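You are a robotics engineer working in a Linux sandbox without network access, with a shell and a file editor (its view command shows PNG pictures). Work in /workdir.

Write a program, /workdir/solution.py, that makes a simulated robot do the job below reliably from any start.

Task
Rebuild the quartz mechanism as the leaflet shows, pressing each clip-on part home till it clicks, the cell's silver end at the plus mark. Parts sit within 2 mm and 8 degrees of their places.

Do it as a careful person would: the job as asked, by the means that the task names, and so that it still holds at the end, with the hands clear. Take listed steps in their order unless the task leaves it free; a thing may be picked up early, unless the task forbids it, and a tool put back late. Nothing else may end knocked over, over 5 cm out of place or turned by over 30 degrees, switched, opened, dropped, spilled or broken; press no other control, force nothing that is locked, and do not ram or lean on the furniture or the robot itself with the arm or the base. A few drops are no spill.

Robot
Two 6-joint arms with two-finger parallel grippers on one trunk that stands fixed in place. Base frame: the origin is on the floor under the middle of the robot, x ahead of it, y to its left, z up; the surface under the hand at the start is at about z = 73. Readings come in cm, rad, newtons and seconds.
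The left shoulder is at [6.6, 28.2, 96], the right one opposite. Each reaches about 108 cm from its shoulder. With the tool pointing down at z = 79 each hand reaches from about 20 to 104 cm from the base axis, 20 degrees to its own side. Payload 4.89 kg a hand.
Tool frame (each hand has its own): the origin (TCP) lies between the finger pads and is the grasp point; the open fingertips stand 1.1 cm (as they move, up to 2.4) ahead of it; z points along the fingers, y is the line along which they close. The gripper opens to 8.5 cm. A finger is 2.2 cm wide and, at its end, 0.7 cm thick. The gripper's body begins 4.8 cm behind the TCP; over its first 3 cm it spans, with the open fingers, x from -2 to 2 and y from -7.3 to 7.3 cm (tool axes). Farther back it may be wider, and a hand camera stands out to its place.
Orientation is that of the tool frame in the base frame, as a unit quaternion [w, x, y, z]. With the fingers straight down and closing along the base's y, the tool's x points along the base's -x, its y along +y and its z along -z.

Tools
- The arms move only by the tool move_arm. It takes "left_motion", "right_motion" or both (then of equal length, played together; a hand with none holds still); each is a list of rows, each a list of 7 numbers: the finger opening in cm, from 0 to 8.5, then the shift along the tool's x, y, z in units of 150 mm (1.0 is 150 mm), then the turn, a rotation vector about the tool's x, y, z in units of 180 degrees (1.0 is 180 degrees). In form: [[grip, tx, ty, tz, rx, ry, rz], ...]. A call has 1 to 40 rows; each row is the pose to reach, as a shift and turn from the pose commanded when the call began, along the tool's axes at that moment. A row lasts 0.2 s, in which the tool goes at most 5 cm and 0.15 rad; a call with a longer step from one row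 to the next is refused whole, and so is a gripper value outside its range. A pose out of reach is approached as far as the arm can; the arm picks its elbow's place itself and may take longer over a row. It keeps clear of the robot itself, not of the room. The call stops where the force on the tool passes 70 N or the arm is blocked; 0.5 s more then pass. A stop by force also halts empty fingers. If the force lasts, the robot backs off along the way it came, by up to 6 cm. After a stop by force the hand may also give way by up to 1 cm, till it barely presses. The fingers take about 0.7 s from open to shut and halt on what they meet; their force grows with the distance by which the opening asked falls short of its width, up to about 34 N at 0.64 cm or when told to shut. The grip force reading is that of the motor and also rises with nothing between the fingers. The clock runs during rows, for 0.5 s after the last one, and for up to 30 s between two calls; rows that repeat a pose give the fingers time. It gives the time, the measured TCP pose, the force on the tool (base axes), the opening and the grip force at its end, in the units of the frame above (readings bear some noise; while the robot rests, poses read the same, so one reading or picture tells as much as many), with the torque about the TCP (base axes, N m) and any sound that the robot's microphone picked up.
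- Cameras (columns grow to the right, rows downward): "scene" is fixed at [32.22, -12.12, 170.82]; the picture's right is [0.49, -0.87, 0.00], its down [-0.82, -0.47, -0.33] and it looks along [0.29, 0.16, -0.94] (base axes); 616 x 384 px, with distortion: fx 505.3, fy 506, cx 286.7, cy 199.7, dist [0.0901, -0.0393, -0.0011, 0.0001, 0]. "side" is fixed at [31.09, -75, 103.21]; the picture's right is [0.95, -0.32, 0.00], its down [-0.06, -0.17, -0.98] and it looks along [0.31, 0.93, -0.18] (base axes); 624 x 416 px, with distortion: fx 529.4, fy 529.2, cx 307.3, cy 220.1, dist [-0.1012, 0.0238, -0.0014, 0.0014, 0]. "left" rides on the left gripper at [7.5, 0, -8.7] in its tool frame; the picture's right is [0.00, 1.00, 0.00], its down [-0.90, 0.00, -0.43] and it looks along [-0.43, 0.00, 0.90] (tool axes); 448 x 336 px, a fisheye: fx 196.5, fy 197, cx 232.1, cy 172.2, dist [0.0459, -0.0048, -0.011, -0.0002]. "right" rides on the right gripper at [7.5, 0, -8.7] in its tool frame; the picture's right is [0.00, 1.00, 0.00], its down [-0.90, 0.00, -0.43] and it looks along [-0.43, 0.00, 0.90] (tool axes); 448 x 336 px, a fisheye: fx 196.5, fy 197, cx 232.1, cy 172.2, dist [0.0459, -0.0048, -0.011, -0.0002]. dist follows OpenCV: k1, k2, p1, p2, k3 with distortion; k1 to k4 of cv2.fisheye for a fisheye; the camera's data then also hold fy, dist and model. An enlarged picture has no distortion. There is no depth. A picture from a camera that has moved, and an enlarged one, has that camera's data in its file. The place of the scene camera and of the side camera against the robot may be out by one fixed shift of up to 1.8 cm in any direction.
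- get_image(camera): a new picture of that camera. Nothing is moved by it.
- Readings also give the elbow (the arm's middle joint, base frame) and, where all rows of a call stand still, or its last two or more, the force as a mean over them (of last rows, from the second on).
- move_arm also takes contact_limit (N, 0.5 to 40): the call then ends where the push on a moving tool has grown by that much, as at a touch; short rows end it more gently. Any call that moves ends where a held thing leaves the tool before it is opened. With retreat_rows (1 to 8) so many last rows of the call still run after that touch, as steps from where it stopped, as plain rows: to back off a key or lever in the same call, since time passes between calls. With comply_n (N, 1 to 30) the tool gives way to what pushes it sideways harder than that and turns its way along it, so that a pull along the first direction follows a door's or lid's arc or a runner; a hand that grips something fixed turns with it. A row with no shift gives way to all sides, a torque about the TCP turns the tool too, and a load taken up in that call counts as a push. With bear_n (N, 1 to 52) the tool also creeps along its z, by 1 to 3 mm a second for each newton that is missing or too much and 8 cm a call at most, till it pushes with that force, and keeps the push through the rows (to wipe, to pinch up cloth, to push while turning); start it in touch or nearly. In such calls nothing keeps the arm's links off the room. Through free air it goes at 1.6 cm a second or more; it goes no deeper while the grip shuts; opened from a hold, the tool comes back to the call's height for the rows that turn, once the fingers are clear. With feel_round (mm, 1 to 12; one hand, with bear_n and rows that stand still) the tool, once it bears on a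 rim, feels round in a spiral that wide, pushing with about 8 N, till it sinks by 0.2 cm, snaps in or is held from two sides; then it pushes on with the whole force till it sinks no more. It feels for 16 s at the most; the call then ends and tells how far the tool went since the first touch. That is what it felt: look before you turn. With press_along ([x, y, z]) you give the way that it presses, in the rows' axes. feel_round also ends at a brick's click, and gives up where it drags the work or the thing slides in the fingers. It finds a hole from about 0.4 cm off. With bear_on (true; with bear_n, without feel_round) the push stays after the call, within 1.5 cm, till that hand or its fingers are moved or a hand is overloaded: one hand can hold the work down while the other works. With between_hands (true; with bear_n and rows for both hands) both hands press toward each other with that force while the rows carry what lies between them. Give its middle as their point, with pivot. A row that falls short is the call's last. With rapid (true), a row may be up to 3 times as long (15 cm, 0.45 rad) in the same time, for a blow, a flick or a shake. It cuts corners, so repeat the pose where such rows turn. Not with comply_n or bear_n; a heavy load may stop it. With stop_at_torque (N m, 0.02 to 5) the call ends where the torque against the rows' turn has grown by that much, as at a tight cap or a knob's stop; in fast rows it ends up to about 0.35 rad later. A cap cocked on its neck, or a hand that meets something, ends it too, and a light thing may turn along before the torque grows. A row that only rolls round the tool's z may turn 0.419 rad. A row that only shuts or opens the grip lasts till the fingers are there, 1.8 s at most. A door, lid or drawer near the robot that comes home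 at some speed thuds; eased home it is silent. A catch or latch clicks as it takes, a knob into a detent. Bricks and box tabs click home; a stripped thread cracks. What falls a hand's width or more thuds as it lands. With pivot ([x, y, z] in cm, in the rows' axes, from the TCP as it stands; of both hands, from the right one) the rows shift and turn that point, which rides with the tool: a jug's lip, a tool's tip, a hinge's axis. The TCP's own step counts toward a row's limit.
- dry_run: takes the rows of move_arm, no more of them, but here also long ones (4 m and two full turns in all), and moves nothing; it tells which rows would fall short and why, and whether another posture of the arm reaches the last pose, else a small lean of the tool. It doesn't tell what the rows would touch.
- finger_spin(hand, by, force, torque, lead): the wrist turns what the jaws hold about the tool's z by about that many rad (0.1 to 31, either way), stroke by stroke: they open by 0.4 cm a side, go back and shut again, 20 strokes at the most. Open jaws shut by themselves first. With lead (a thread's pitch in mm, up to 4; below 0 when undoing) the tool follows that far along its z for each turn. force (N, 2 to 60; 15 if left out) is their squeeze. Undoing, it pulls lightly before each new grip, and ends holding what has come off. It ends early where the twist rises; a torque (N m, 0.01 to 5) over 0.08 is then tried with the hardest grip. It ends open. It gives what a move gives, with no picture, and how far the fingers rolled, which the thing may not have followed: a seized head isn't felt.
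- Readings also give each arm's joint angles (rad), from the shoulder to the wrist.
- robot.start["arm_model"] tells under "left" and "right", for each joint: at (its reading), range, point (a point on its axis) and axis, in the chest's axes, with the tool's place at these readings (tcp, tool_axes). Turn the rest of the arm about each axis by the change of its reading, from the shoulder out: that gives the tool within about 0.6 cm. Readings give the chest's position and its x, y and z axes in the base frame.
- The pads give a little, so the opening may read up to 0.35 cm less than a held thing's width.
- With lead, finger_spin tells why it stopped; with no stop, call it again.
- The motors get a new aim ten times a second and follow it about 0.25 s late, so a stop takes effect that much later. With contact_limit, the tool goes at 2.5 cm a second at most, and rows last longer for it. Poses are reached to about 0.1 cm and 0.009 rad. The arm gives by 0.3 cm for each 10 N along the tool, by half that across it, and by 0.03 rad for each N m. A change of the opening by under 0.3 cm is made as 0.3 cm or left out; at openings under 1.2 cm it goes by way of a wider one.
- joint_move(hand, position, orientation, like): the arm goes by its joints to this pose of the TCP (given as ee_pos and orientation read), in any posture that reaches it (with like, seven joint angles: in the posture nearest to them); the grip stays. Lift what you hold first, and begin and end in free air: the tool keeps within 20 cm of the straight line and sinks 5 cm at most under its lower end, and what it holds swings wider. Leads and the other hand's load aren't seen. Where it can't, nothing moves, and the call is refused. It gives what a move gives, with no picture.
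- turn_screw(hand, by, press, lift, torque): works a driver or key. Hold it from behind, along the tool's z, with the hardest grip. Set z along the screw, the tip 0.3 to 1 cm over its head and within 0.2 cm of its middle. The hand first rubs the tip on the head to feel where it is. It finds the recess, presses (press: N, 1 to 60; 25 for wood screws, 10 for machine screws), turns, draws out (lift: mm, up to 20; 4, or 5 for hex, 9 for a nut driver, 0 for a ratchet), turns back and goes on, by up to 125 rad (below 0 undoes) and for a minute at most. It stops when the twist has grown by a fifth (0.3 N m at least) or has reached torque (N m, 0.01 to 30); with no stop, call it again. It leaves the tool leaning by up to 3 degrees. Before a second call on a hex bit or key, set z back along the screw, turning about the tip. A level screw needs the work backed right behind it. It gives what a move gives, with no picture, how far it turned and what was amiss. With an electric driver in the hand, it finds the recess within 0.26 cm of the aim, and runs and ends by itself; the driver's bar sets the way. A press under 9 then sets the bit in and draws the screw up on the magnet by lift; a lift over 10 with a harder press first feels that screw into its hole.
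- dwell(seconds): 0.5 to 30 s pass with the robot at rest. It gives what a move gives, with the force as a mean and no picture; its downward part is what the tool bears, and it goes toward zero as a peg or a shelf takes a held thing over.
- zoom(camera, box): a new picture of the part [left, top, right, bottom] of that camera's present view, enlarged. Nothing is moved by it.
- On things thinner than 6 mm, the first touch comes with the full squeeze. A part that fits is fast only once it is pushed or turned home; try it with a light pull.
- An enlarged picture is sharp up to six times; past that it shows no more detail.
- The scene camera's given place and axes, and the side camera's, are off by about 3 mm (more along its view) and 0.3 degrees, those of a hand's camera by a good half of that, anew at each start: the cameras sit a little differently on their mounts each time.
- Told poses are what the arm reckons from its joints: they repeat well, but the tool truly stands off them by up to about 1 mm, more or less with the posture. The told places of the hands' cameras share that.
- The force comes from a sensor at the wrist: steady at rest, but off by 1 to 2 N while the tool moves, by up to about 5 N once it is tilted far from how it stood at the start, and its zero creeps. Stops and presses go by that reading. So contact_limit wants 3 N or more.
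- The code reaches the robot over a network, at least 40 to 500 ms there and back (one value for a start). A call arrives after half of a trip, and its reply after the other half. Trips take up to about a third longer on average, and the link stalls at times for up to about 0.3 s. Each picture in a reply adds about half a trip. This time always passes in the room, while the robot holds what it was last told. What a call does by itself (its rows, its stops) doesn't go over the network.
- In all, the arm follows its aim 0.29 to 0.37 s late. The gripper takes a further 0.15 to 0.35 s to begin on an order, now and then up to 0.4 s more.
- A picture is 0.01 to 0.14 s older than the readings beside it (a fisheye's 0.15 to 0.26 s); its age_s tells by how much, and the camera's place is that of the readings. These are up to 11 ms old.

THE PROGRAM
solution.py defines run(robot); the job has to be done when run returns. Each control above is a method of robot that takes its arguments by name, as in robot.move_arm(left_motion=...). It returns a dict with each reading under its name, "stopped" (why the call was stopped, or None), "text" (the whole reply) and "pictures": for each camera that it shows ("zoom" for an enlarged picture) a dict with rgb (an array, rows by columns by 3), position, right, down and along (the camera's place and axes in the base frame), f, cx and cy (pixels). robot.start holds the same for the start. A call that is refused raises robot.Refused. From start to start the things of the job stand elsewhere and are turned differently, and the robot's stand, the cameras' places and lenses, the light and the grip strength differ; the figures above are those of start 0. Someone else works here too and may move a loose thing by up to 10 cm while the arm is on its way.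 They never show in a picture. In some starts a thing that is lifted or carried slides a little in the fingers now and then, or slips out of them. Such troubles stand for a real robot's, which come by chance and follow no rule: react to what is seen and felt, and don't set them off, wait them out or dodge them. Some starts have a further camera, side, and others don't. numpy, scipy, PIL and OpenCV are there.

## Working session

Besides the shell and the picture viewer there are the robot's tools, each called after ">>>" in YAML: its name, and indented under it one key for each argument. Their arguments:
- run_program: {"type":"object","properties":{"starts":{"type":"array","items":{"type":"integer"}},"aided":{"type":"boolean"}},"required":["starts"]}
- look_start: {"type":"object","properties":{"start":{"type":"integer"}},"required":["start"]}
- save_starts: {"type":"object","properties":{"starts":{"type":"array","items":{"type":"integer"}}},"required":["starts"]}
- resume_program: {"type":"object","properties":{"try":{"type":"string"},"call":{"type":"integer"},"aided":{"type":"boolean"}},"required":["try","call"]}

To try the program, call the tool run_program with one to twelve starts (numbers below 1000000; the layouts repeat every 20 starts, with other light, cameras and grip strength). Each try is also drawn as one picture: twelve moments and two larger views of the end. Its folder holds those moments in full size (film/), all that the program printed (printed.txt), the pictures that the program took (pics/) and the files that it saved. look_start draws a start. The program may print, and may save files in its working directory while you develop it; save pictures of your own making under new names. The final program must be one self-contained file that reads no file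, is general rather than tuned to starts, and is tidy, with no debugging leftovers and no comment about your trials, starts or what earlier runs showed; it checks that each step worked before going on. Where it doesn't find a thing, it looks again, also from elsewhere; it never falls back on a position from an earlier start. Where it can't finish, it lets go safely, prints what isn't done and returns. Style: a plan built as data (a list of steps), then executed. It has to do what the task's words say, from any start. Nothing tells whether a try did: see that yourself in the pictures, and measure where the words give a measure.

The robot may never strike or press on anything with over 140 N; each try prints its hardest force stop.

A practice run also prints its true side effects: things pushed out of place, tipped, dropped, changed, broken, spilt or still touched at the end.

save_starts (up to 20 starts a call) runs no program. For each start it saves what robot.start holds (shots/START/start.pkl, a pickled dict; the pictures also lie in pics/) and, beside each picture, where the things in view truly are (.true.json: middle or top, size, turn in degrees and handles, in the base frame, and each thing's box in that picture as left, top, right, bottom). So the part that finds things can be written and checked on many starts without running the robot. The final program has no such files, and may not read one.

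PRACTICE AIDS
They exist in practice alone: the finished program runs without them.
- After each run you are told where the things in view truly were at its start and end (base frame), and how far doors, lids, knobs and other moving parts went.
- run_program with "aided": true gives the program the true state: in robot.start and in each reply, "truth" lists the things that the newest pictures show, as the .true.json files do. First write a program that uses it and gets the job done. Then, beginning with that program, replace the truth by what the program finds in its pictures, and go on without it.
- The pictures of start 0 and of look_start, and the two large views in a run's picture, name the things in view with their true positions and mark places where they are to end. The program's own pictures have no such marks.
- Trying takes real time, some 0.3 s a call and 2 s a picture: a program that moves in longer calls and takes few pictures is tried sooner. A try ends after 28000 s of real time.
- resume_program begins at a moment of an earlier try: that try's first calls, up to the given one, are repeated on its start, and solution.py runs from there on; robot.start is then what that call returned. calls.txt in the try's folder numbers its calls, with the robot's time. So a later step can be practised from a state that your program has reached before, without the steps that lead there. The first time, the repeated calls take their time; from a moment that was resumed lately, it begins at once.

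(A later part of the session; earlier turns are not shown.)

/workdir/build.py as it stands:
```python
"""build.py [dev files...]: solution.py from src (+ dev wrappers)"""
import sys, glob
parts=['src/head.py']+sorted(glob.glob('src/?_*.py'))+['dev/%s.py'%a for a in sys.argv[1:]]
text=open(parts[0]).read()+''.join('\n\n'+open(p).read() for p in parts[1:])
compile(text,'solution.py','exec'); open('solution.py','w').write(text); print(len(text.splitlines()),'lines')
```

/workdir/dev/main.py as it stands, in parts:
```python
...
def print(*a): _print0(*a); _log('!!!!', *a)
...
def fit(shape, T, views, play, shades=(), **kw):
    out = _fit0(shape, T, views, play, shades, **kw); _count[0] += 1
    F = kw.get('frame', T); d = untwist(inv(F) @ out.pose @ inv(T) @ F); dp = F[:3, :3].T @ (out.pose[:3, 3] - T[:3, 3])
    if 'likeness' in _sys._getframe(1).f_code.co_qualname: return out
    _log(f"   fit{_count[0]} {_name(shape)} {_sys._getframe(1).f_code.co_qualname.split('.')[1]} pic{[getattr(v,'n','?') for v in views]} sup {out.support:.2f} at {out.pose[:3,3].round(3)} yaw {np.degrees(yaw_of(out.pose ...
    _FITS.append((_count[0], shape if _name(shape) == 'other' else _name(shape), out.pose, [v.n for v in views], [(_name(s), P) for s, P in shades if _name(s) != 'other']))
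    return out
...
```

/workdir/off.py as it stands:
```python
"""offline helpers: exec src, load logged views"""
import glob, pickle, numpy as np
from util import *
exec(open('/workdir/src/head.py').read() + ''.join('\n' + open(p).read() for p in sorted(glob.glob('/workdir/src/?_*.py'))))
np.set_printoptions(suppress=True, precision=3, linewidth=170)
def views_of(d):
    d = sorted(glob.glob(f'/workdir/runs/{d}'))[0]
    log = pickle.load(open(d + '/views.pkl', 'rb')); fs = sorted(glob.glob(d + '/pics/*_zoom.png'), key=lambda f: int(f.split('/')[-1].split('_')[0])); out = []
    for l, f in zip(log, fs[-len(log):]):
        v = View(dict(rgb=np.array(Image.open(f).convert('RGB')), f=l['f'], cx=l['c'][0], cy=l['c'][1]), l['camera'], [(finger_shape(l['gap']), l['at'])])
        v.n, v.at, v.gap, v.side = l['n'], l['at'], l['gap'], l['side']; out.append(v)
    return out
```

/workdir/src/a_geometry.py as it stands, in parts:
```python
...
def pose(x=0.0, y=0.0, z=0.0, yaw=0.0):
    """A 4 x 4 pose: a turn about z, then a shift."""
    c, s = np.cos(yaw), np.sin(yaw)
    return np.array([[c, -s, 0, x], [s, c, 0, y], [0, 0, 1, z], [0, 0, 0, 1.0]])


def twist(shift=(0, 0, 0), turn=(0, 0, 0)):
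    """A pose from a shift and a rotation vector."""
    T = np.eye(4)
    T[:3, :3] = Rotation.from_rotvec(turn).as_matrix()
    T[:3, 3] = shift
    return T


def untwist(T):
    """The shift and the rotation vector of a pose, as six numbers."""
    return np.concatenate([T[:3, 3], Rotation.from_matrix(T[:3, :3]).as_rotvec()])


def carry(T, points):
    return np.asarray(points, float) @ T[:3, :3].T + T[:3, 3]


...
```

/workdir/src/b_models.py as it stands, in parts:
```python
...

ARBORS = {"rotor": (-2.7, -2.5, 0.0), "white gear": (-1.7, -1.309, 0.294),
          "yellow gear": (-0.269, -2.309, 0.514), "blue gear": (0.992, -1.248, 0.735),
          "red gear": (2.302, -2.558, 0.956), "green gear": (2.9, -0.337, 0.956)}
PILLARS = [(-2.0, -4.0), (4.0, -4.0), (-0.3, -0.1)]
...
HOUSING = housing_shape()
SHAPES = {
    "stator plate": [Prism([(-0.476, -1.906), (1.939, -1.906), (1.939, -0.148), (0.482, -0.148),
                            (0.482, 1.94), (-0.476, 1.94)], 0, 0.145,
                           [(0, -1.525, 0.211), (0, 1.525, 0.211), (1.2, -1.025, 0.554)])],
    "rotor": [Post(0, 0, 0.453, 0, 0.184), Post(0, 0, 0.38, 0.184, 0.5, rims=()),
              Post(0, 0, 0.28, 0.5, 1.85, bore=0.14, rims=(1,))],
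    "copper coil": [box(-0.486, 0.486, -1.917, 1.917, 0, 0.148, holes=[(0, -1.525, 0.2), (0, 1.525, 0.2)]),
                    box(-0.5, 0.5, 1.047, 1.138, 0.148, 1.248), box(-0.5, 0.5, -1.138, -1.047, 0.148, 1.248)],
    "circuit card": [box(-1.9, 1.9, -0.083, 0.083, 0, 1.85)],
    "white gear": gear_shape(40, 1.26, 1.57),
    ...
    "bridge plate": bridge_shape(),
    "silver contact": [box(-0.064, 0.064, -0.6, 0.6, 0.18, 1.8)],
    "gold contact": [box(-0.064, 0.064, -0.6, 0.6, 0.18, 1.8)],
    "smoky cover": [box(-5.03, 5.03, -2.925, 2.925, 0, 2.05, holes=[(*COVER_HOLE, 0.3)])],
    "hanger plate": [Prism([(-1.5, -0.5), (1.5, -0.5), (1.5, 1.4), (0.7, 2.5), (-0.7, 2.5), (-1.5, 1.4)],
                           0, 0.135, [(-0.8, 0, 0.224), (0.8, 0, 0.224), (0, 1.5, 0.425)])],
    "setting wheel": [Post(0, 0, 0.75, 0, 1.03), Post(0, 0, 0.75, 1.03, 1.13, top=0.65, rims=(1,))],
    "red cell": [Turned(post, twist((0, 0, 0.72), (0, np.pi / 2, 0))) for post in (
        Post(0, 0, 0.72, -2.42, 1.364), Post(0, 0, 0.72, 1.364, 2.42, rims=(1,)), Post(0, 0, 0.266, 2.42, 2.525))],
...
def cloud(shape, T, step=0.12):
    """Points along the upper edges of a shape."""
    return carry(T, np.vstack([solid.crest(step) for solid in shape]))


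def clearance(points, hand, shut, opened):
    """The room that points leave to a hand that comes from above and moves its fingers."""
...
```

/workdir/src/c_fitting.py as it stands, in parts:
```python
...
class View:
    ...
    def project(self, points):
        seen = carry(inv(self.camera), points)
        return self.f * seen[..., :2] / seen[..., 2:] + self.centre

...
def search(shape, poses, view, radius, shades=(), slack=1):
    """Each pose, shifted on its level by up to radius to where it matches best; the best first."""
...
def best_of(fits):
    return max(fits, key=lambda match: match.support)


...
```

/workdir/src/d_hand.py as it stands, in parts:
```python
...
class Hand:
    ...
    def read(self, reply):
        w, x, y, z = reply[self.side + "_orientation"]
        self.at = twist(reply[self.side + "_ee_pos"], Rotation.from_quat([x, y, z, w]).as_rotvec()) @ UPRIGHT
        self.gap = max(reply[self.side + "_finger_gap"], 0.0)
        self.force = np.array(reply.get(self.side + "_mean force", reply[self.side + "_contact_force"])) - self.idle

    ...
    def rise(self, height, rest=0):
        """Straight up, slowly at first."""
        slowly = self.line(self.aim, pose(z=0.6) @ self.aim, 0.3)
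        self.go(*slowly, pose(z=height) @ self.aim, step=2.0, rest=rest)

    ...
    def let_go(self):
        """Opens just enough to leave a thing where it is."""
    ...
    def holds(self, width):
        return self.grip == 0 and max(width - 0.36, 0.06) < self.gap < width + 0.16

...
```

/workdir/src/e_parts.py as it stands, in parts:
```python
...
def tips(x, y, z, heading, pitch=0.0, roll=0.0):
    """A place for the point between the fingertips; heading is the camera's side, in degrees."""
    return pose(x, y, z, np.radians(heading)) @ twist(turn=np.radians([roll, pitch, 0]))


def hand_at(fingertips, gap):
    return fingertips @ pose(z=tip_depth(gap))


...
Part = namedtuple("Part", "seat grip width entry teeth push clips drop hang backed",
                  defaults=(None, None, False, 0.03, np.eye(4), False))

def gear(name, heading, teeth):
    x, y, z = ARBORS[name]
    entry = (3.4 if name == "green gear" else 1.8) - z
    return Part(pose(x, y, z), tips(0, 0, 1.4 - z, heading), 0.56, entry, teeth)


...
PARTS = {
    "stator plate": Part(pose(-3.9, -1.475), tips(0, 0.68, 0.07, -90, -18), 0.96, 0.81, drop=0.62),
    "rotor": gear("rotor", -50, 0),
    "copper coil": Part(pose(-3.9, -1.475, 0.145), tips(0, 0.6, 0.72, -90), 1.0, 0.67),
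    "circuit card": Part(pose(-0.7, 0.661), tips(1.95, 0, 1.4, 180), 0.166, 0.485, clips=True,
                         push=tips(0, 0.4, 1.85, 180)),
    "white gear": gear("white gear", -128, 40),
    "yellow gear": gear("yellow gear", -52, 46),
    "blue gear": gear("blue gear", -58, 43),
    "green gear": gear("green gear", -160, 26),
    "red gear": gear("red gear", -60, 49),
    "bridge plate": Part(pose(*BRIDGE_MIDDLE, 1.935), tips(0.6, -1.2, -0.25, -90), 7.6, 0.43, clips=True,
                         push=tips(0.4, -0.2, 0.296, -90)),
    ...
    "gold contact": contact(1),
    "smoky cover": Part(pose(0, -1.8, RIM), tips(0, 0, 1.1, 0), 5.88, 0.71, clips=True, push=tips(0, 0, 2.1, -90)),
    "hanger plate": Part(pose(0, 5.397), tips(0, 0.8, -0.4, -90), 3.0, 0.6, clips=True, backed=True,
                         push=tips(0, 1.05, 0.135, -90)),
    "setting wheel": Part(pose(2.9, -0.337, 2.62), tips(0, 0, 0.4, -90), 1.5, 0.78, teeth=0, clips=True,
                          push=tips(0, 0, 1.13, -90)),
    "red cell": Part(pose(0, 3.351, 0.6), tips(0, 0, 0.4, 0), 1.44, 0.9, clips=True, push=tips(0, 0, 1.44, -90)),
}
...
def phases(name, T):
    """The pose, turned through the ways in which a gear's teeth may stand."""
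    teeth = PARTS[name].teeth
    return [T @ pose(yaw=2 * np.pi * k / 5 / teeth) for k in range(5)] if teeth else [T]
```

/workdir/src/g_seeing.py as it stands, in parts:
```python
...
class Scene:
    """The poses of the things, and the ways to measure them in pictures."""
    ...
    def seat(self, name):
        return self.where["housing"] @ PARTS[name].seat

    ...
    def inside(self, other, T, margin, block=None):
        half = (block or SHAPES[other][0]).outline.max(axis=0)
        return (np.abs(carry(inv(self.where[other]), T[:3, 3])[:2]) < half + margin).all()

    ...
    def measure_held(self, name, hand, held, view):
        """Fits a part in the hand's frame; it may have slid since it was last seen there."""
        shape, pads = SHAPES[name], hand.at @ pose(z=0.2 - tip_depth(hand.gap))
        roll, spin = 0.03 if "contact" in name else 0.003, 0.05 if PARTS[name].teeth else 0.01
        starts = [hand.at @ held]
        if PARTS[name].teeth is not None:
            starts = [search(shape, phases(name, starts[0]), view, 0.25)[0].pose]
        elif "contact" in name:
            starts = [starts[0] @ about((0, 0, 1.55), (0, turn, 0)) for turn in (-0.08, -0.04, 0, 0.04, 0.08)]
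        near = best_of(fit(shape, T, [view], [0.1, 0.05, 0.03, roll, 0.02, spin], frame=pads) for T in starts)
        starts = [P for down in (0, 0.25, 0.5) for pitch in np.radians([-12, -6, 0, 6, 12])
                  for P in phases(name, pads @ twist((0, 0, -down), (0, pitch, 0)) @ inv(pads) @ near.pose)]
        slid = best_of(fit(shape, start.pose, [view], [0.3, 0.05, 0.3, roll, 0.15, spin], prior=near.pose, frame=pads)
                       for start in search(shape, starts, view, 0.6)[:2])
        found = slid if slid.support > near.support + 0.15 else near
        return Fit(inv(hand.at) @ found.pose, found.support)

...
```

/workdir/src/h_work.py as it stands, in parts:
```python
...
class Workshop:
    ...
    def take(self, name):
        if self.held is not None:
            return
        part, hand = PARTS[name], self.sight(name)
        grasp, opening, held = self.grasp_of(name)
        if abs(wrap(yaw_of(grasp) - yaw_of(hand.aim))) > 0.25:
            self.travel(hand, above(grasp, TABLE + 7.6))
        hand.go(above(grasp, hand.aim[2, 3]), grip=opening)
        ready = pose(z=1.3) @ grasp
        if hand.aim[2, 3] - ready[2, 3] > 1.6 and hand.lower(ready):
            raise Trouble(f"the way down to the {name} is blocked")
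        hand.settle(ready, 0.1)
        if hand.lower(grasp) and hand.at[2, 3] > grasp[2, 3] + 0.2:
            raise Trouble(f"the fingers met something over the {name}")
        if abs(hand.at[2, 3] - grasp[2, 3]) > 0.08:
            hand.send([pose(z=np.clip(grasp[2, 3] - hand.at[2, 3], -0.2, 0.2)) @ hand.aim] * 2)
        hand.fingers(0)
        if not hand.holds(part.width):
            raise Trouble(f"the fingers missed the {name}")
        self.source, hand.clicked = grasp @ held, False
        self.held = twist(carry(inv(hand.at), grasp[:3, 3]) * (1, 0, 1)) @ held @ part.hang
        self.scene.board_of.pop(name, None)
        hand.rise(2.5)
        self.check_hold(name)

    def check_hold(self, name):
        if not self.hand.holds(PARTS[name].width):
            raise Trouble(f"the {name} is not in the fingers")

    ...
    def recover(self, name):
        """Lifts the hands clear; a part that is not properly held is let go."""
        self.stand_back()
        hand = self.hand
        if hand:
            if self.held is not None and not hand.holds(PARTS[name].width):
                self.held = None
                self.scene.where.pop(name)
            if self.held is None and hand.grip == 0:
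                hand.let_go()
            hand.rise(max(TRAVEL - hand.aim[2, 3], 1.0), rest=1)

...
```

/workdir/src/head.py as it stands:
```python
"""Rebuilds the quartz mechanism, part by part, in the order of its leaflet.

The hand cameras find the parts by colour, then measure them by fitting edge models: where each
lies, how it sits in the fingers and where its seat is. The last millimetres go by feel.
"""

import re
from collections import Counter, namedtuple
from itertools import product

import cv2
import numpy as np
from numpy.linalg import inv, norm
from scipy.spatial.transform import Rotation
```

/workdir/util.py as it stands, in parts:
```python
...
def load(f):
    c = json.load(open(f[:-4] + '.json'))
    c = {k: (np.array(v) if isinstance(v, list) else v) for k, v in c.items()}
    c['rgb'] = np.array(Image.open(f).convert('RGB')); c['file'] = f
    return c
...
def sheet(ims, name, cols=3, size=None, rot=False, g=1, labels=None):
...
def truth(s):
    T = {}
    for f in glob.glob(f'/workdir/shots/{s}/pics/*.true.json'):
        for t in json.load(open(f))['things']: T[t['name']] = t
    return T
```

```bash
cd /workdir && python3 -c "
import pickle,numpy as np
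s=pickle.load(open('shots/0/start.pkl','rb'))
for k,v in s['arm_model'].items():
    print(k)
    for a,b in v.items(): print('  ',a,b)
print([k for k in s])
for i in (3,7,12):
    s=pickle.load(open(f'shots/{i}/start.pkl','rb')); print(s['chest position'],s['chest axes'],s['arm_model']['right']['point'][0])
"; grep -h "fell short\|falls short\|short" runs/031_start25/calls.txt | head -3; sed -n 40,41p runs/031_start25/calls.txt | cut -c1-600
```

```text
left
   at [-0.04468, 0.01955, 0.0, 1.83923, 1.86017, 1.5708, -0.04363]
   range [[-2.96706, 2.96706], [-1.65806, 1.95477], [0.0, 0.0], [0.03491, 2.86234], [-1.15192, 4.76475], [-2.96706, 2.96706], [-3.05433, 3.05433]]
   point [[6.0, 42.0, 0.0], [6.62, 28.21, 0.0], [6.62, 28.21, 0.0], [6.86, 41.34, 42.49], [44.41, 43.02, 31.36], [44.98, 30.33, 31.36], [54.98, 30.78, 21.37]]
   axis [[0.0, 0.0, -1.0], [-0.0447, 0.999, 0.0], [0.0, 0.0, 0.0], [-0.0447, 0.999, 0.0], [0.0447, -0.999, 0.0], [0.999, 0.0447, 0.0013], [-0.0013, 0.0, 1.0]]
   slides [False, False, False, False, False, False, False]
   tcp [55.0, 30.78, 7.17]
   tool_axes [[-1.0, -0.001, -0.0013], [-0.001, 1.0, 0.0], [0.0013, 0.0, -1.0]]
right
   at [0.18012, 0.20159, 0.0, 1.5612, 1.76296, 1.57062, 0.17977]
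   range [[-2.96706, 2.96706], [-1.65806, 1.95477], [0.0, 0.0], [0.03491, 2.86234], [-1.15192, 4.76475], [-2.96706, 2.96706], [-3.05433, 3.05433]]
   point [[6.0, -42.0, 0.0], [3.53, -28.42, 0.0], [3.53, -28.42, 0.0], [14.24, -39.79, 41.64], [52.1, -32.9, 34.16], [49.83, -20.4, 34.16], [59.67, -18.61, 24.16]]
   axis [[0.0, 0.0, 1.0], [-0.1791, 0.9838, 0.0], [0.0, 0.0, 0.0], [-0.1791, 0.9838, 0.0], [0.1791, -0.9838, 0.0], [-0.9838, -0.1791, -0.0002], [0.0002, 0.0002, -1.0]]
   slides [False, False, False, False, False, False, False]
   tcp [59.67, -18.61, 9.96]
   tool_axes [[-1.0, -0.0003, -0.0002], [-0.0003, 1.0, 0.0002], [0.0002, 0.0002, -1.0]]
['stopped', 'text', 'clock', 'left_ee_pos', 'left_orientation', 'left_contact_force', 'left_moment', 'left_finger_gap', 'left_gripper_force', 'left_joint angles', 'left_elbow', 'right_ee_pos', 'right_orientation', 'right_contact_force', 'right_moment', 'right_finger_gap', 'right_gripper_force', 'right_joint angles', 'right_elbow', 'chest position', 'chest axes', 'pictures', 'arm_model']
[-0.02, -0.02, 95.99] [[1.0, 0.0, 0.0], [0.0, 1.0, 0.0], [0.0, 0.0, 1.0]] [6.0, -42.0, 0.0]
[-0.0, 0.01, 96.01] [[1.0, 0.0, 0.0], [0.0, 1.0, 0.0], [0.0, 0.0, 1.0]] [6.0, -42.0, 0.0]
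[-0.01, 0.0, 96.0] [[1.0, 0.0, 0.0], [0.0, 1.0, 0.0], [0.0, 0.0, 1.0]] [6.0, -42.0, 0.0]
40 79.5 s move_arm
41 82.2 s move_arm
```

```bash
cd /workdir && python3 - <<'E'
from off import *
ims=[]
for r in ('031_start20','031_start21'):
    V={v.n:v for v in views_of(r)}
    n=[k for k in sorted(V) if k>28][0]; ims.append(V[n].rgb)
    L=open(f'runs/{r}/log.txt').read().split('== take hanger')[1]
    import re
    ims.append(V[int(re.search(r'pic\[(\d+)',L)[1])].rgb)
V={v.n:v for v in views_of('031_start23')}
p=np.array([71.8,-19.0,74.5])
for v in [v for n,v in V.items() if 315<n<345 and v.inside(v.project(p),30)][:2]:
    c=v.project(p).astype(int); ims.append(np.pad(v.rgb,((60,60),(60,60),(0,0)))[c[1]:c[1]+120,c[0]:c[0]+120])
sheet(ims,'a',3,480,rot=True,g=.8)
import re
for s in range(20):
    run=next((r for r in (f'027_start{s}',f'026_start{s}',f'025_start{s}') if glob.glob('runs/'+r)),None)
    L=open(f'runs/{run}/log.txt').read(); m=re.search(r'find housing (\S+) \[(.*?)\]',L); print(s,np.round(np.array(m[2].split(),float)[:2]),np.round(truth(s)['stator plate']['centre'][:2]),end=' | ')
E
```

```text
0 [64.  8.] [ 68. -17.] | 1 [54.  3.] [ 59. -20.] | 2 [54.  3.] [ 53. -21.] | 3 [64.  3.] [ 72. -20.] | 4 [54.  8.] [ 57. -17.] | 5 [74.  8.] [ 78. -17.] | 6 [64.  8.] [ 65. -18.] | 7 [74.  3.] [ 73. -19.] | 8 [64.  8.] [ 67. -17.] | 9 [54. 12.] [ 57. -11.] | 10 [69. -2.] [ 77. -26.] | 11 [54.  3.] [ 58. -20.] | 12 [64.  2.] [ 68. -22.] | 13 [69.  8.] [ 73. -17.] | 14 [59. 12.] [ 61. -13.] | 15 [54.  3.] [ 60. -21.] | 16 [74.  3.] [ 77. -18.] | 17 [54. -7.] [ 56. -31.] | 18 [74.  3.] [ 73. -23.] | 19 [59.  8.] [ 61. -17.] | 
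```

View /workdir/v/a.png

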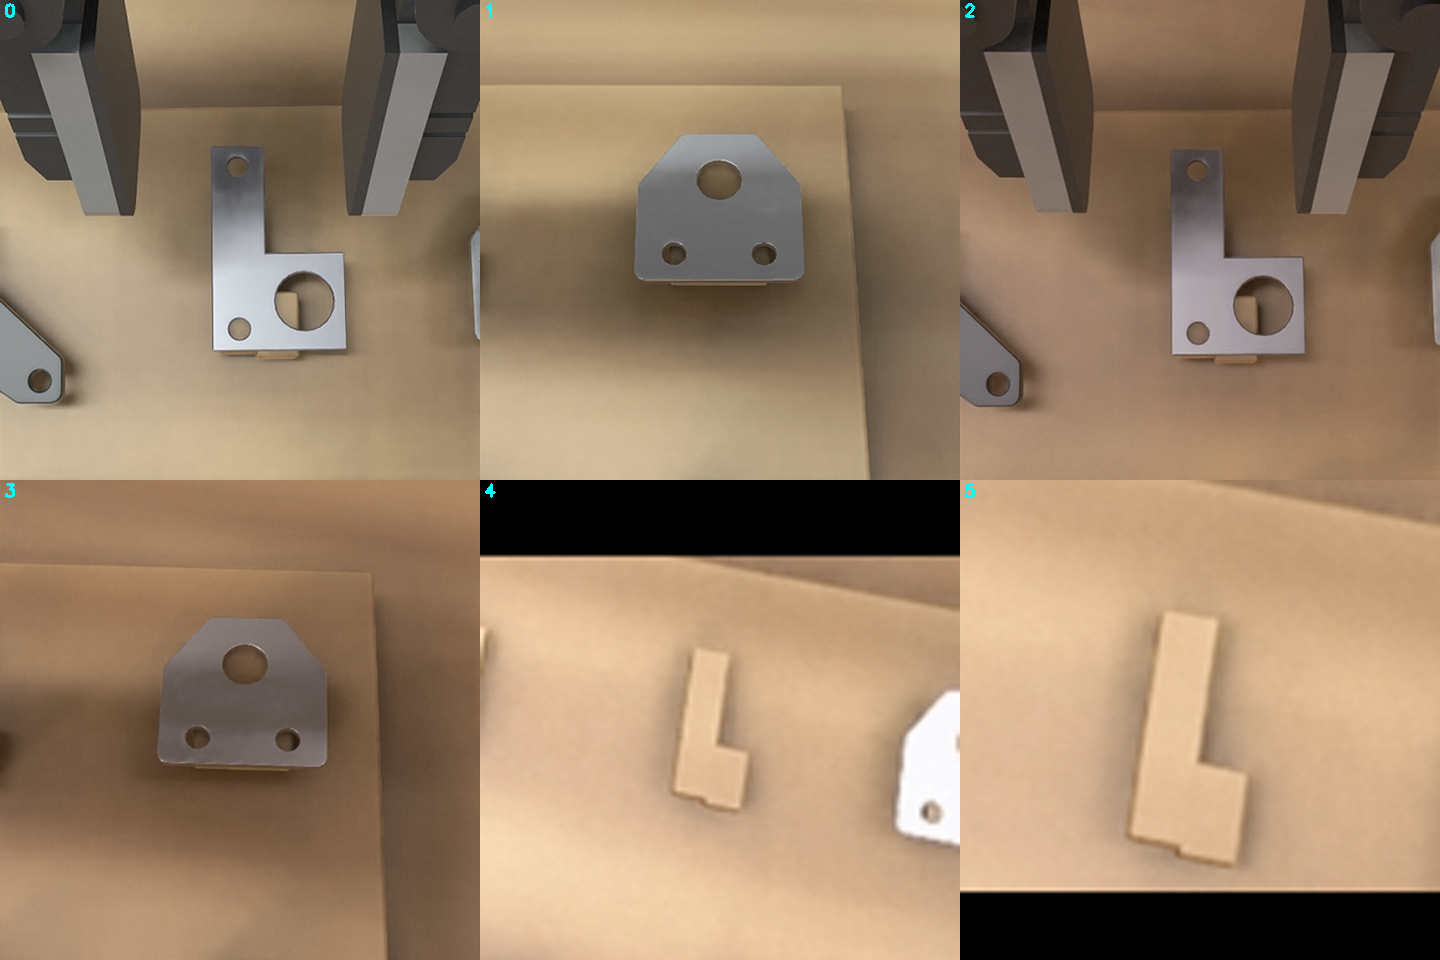

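```bash
cd /workdir && python3 - <<'E'
def sub(f,a,b):
    s=open(f).read(); assert s.count(a)==1,(f,a,s.count(a)); open(f,'w').write(s.replace(a,b))
sub('src/e_parts.py','tips(0, 0.68, 0.07, -90, -18)','tips(0, 1.2, 0.195, -90, 25)')
sub('src/g_seeing.py','''        starts = [P for down in (0, 0.25, 0.5) for pitch in np.radians([-12, -6, 0, 6, 12])
                  for P in phases(name, pads @ twist((0, 0, -down), (0, pitch, 0)) @ inv(pads) @ near.pose)]
        slid = best_of(fit(shape, start.pose, [view], [0.3, 0.05, 0.3, roll, 0.15, spin], prior=near.pose, frame=pads)
                       for start in search(shape, starts, view, 0.6)[:2])
''','''        swivels = name == "bridge plate"
        slides = product((0, -0.25, -0.5), (-12, -6, 0, 6, 12), (-8, -4, 0, 4, 8) if swivels else [0])
        starts = [P for down, pitch, turn in slides for P in phases(
            name, pads @ twist((0, 0, down), np.radians([0, pitch, turn])) @ inv(pads) @ near.pose)]
        play = [0.3, 0.05, 0.3, 0.03 if swivels else roll, 0.15, 0.1 if swivels else spin]
        slid = best_of(fit(shape, start.pose, [view], play, prior=near.pose, frame=pads)
                       for start in search(shape, starts, view, 0.6)[:2])
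''')
sub('src/h_work.py','''        self.scene.board_of.pop(name, None)
        hand.rise(2.5)
        self.check_hold(name)
''','''        hand.rise(2.5)
        self.check_hold(name)
        self.scene.board_of.pop(name, None)
        del self.scene.where[name]
''')
sub('src/h_work.py','''            if self.held is not None and not hand.holds(PARTS[name].width):
                self.held = None
                self.scene.where.pop(name)
            if self.held is None and hand.grip == 0:
                hand.let_go()
''','''            if not (self.held is not None and hand.holds(PARTS[name].width)):
                self.held = None
                if hand.grip == 0:
                    hand.let_go()
''')
E
cat > m35.py <<'E'
from off import *
import types,time
V={v.n:v for v in views_of('031_start26')}; sc=Scene()
for n in (225,227,253):
    v=V[n]; hand=types.SimpleNamespace(at=v.at,gap=v.gap); held=inv(hand_at(PARTS['bridge plate'].grip,7.6)); t=time.time()
    f=sc.measure_held('bridge plate',hand,held,v); print(n,f.support,f.pose[:3,3]-held[:3,3],np.degrees(untwist(f.pose@inv(held))[3:]),time.time()-t)
E
python3 m35.py; grep -h "gap 7.5" runs/031_start26/log.txt | head -3;  grep -h -A3 "== examine bridge" runs/031_start2[0127]/log.txt | grep gap | cut -c1-100
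```

```text
225 0.9278276562690735 [-0.004  0.098 -0.032] [ 0.653 -0.162 -3.904] 0.34751129150390625
227 0.8371334671974182 [ 0.002  0.096 -0.026] [ 0.351 -0.214 -3.603] 0.30231690406799316
253 0.9021881222724915 [-0.01   0.108 -0.041] [ 0.203 -1.878 -4.438] 0.29752540588378906
 c224 t431 l n9 g0.00  -> [63.85, -4.9, 83.37] gap 7.53 F [-0.18, -0.21, 0.1] 
 c226 t435 l n14 g0.00  -> [60.88, 7.14, 78.63] gap 7.53 F [0.15, -0.24, 0.38] 
 c229 t438 l n3 g0.00  -> [60.88, 7.15, 78.43] gap 7.53 F [-0.18, -0.26, 0.42] 
 c222 t440 l n23 g0.00  -> [58.75, 23.19, 83.43] gap 7.59 F [1.15, 0.49, -0.67] 
 c225 t353 r n22 g0.00  -> [54.68, 17.14, 83.36] gap 7.6 F [-0.17, 0.96, 0.04] 
 c223 t411 r n22 g0.00  -> [53.98, 18.16, 83.47] gap 7.6 F [-0.51, 0.1, 0.18] 
 c229 t358 r n9 g0.00  -> [74.64, -5.87, 83.43] gap 7.6 F [-0.92, 0.14, -0.37] 
```

```bash
cd /workdir && cat > m36.py <<'E'
from off import *
names=list(PARTS)
def room(name,grip,drop,more=.4,extra=()):
    p=PARTS[name]; pts=[cloud(HOUSING,np.eye(4),.06)]+[cloud(SHAPES[n],PARTS[n].seat,.06) for n in names[:names.index(name)]]
    pts=np.vstack(pts); H=pose(z=drop)@p.seat@hand_at(grip,p.width)
    own=carry(inv(p.seat),pts)
    if p.teeth is not None: pts=pts[norm(own[:,:2],axis=1)>.3]
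    return clearance(pts,H,p.width,p.width+more)
for name,zs in [('rotor',[.6]),('white gear',[.5]),('yellow gear',[.5]),('blue gear',[.5]),('green gear',[.25]),('red gear',[.25])]:
    g=PARTS[name].grip
    for z in zs:
        G=g.copy(); G[2,3]=z
        print(name,'now',round(room(name,g,.03),2),'deep',z,[(d,round(float(room(name,G,d)),2)) for d in (.03,.1,.2,.3,.4,.5,.6,.7)])
for name,zs in [('copper coil',[.72,.5,.4,.3]),('circuit card',[1.4,1.0,.8,.65]),('bridge plate',[-.25,-.35,-.45]),('smoky cover',[1.1,.8,.5]),('hanger plate',[-.4,-.6]),('setting wheel',[.4,.2,.1]),('red cell',[.4,.25,.15]),('silver contact',[1.36])]:
    g=PARTS[name].grip; o=[]
    for z in zs:
        G=g.copy(); G[2,3]=z; o.append((z,round(float(room(name,G,0)),2)))
    print(name,o)
print('stator',room('stator plate',PARTS['stator plate'].grip,.62))
V={v.n:v for v in views_of('031_start20')}
import re
L=open('runs/031_start20/log.txt').read()
ims=[]
for part in ('white gear','blue gear','green gear','red gear','circuit card'):
    n=int(re.search(r'== inspect %s.*?pic\[(\d+)'%part,L,re.S)[1]); ims.append(V[n].rgb)
ims.append(V[int(re.search(r'== inspect yellow gear.*?pic\[(\d+)',L,re.S)[1])].rgb)
sheet(ims,'a',3,500,rot=True,g=.7)
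E
python3 m36.py
```

```text
rotor now 0.2 deep 0.6 [(0.03, -0.36), (0.1, -0.34), (0.2, -0.34), (0.3, -0.3), (0.4, -0.2), (0.5, -0.1), (0.6, 0.0), (0.7, 0.1)]
white gear now 0.23 deep 0.5 [(0.03, -0.17), (0.1, -0.13), (0.2, -0.13), (0.3, -0.11), (0.4, -0.01), (0.5, 0.09), (0.6, 0.19), (0.7, 0.23)]
yellow gear now 0.23 deep 0.5 [(0.03, -0.16), (0.1, -0.09), (0.2, 0.01), (0.3, 0.11), (0.4, 0.21), (0.5, 0.29), (0.6, 0.29), (0.7, 0.29)]
blue gear now 0.15 deep 0.5 [(0.03, -0.01), (0.1, 0.06), (0.2, 0.15), (0.3, 0.15), (0.4, 0.15), (0.5, 0.15), (0.6, 0.15), (0.7, 0.15)]
green gear now 0.3 deep 0.25 [(0.03, 0.3), (0.1, 0.3), (0.2, 0.3), (0.3, 0.3), (0.4, 0.3), (0.5, 0.3), (0.6, 0.3), (0.7, 0.31)]
red gear now 0.34 deep 0.25 [(0.03, 0.15), (0.1, 0.22), (0.2, 0.31), (0.3, 0.4), (0.4, 0.4), (0.5, 0.4), (0.6, 0.4), (0.7, 0.4)]
copper coil [(0.72, 0.03), (0.5, 0.03), (0.4, 0.03), (0.3, 0.03)]
circuit card [(1.4, 0.15), (1.0, 0.15), (0.8, 0.15), (0.65, 0.02)]
bridge plate [(-0.25, 0.1), (-0.35, 0.1), (-0.45, 0.09)]
smoky cover [(1.1, 0.4), (0.8, 0.4), (0.5, 0.4)]
hanger plate [(-0.4, 0.11), (-0.6, 0.11)]
setting wheel [(0.4, 0.68), (0.2, 0.52), (0.1, 0.46)]
red cell [(0.4, -0.04), (0.25, -0.04), (0.15, -0.04)]
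silver contact [(1.36, 0.11)]
stator -0.023294932641545252
```

View /workdir/v/a.png

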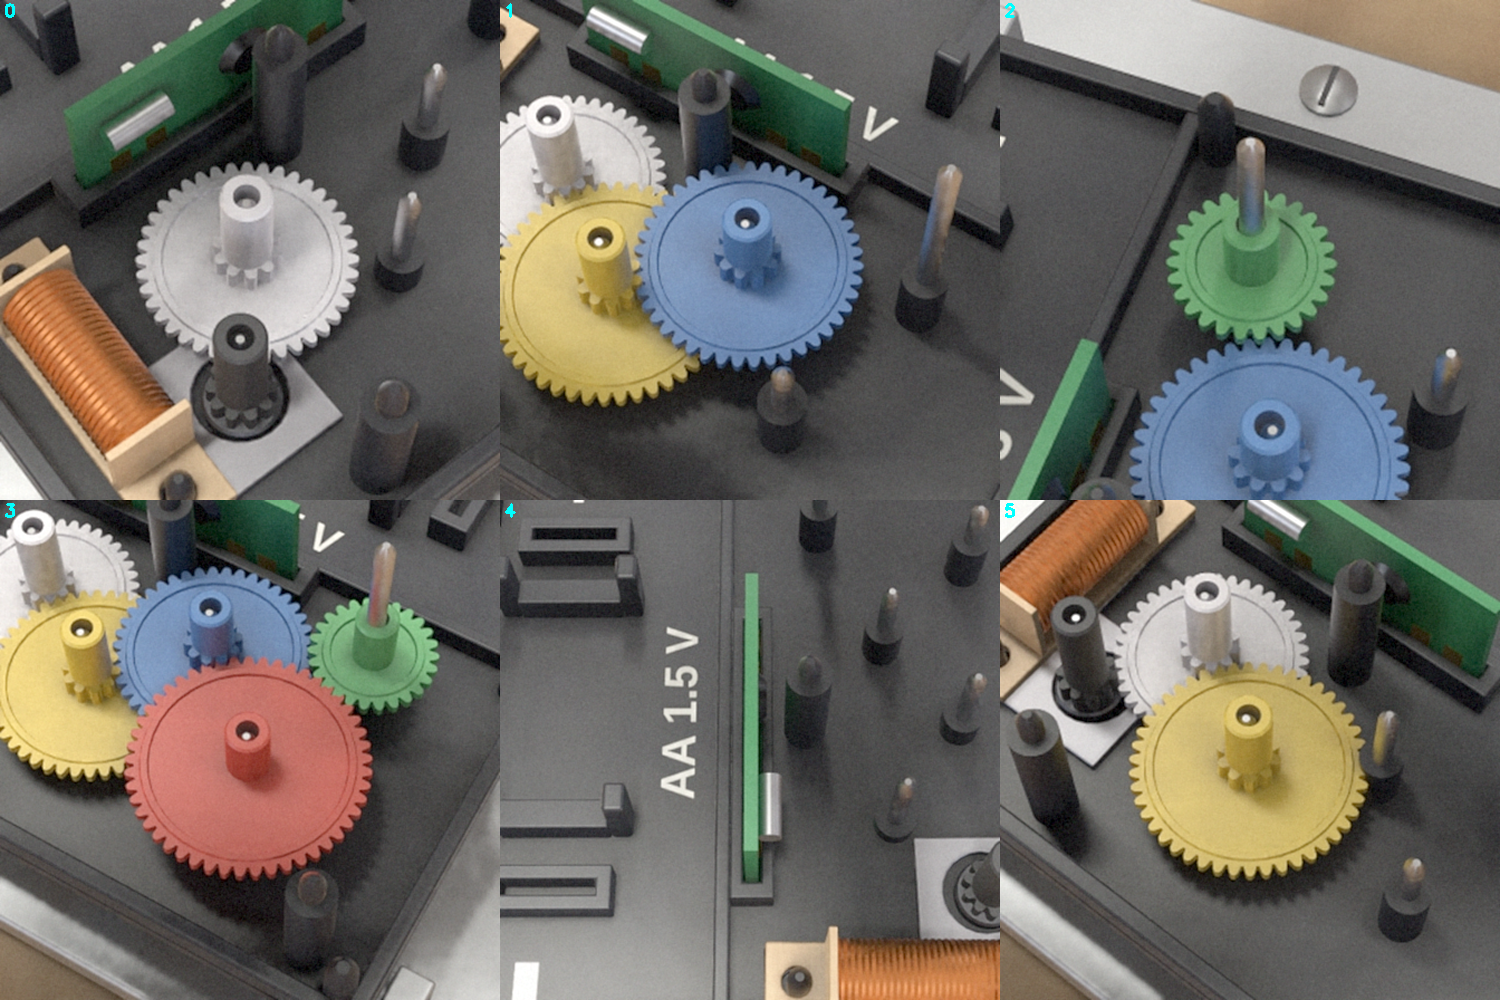

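```bash
cd /workdir && python3 - <<'E'
def sub(f,a,b):
    s=open(f).read(); assert s.count(a)==1,(f,a,s.count(a)); open(f,'w').write(s.replace(a,b))
f='src/e_parts.py'
sub(f,'''def gear(name, heading, teeth):
    x, y, z = ARBORS[name]
    entry = (3.4 if name == "green gear" else 1.8) - z
    return Part(pose(x, y, z), tips(0, 0, 1.4 - z, heading), 0.56, entry, teeth)
''','''def gear(name, heading, teeth, hub):
    """A gear is held low on its hub, and let go before the fingers meet its neighbours."""
    x, y, z = ARBORS[name]
    entry = (3.4 if name == "green gear" else 1.8) - z
    return Part(pose(x, y, z), tips(0, 0, hub, heading), 0.56, entry, teeth, drop=1.4 - z - hub)
''')
for n,a,h in (('rotor','-50, 0',0.68),('white gear','-128, 40',0.55),('yellow gear','-52, 46',0.55),('blue gear','-58, 43',0.52),('green gear','-160, 26',0.28),('red gear','-60, 49',0.28)):
    sub(f,f'gear("{n}", {a})',f'gear("{n}", {a}, {h})')
sub(f,'tips(0, 0.6, 0.72, -90)','tips(0, 0.6, 0.45, -90)')
sub(f,'tips(1.95, 0, 1.4, 180)','tips(2.15, 0, 0.85, 180)')
sub(f,'tips(0.6, -1.2, -0.25, -90)','tips(0.6, -1.2, -0.4, -90)')
sub(f,'tips(0, 0, 1.1, 0)','tips(0, 0, 0.7, 0)')
sub(f,'tips(0, 0.8, -0.4, -90)','tips(0, 0.8, -0.55, -90)')
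sub(f,'tips(0, 0, 0.4, -90), 1.5','tips(0, 0, 0.2, -90), 1.5')
sub(f,'tips(0, 0, 0.4, 0)','tips(0, 0, 0.2, 0)')
E
python3 build.py main
```

```text
1554 lines
```

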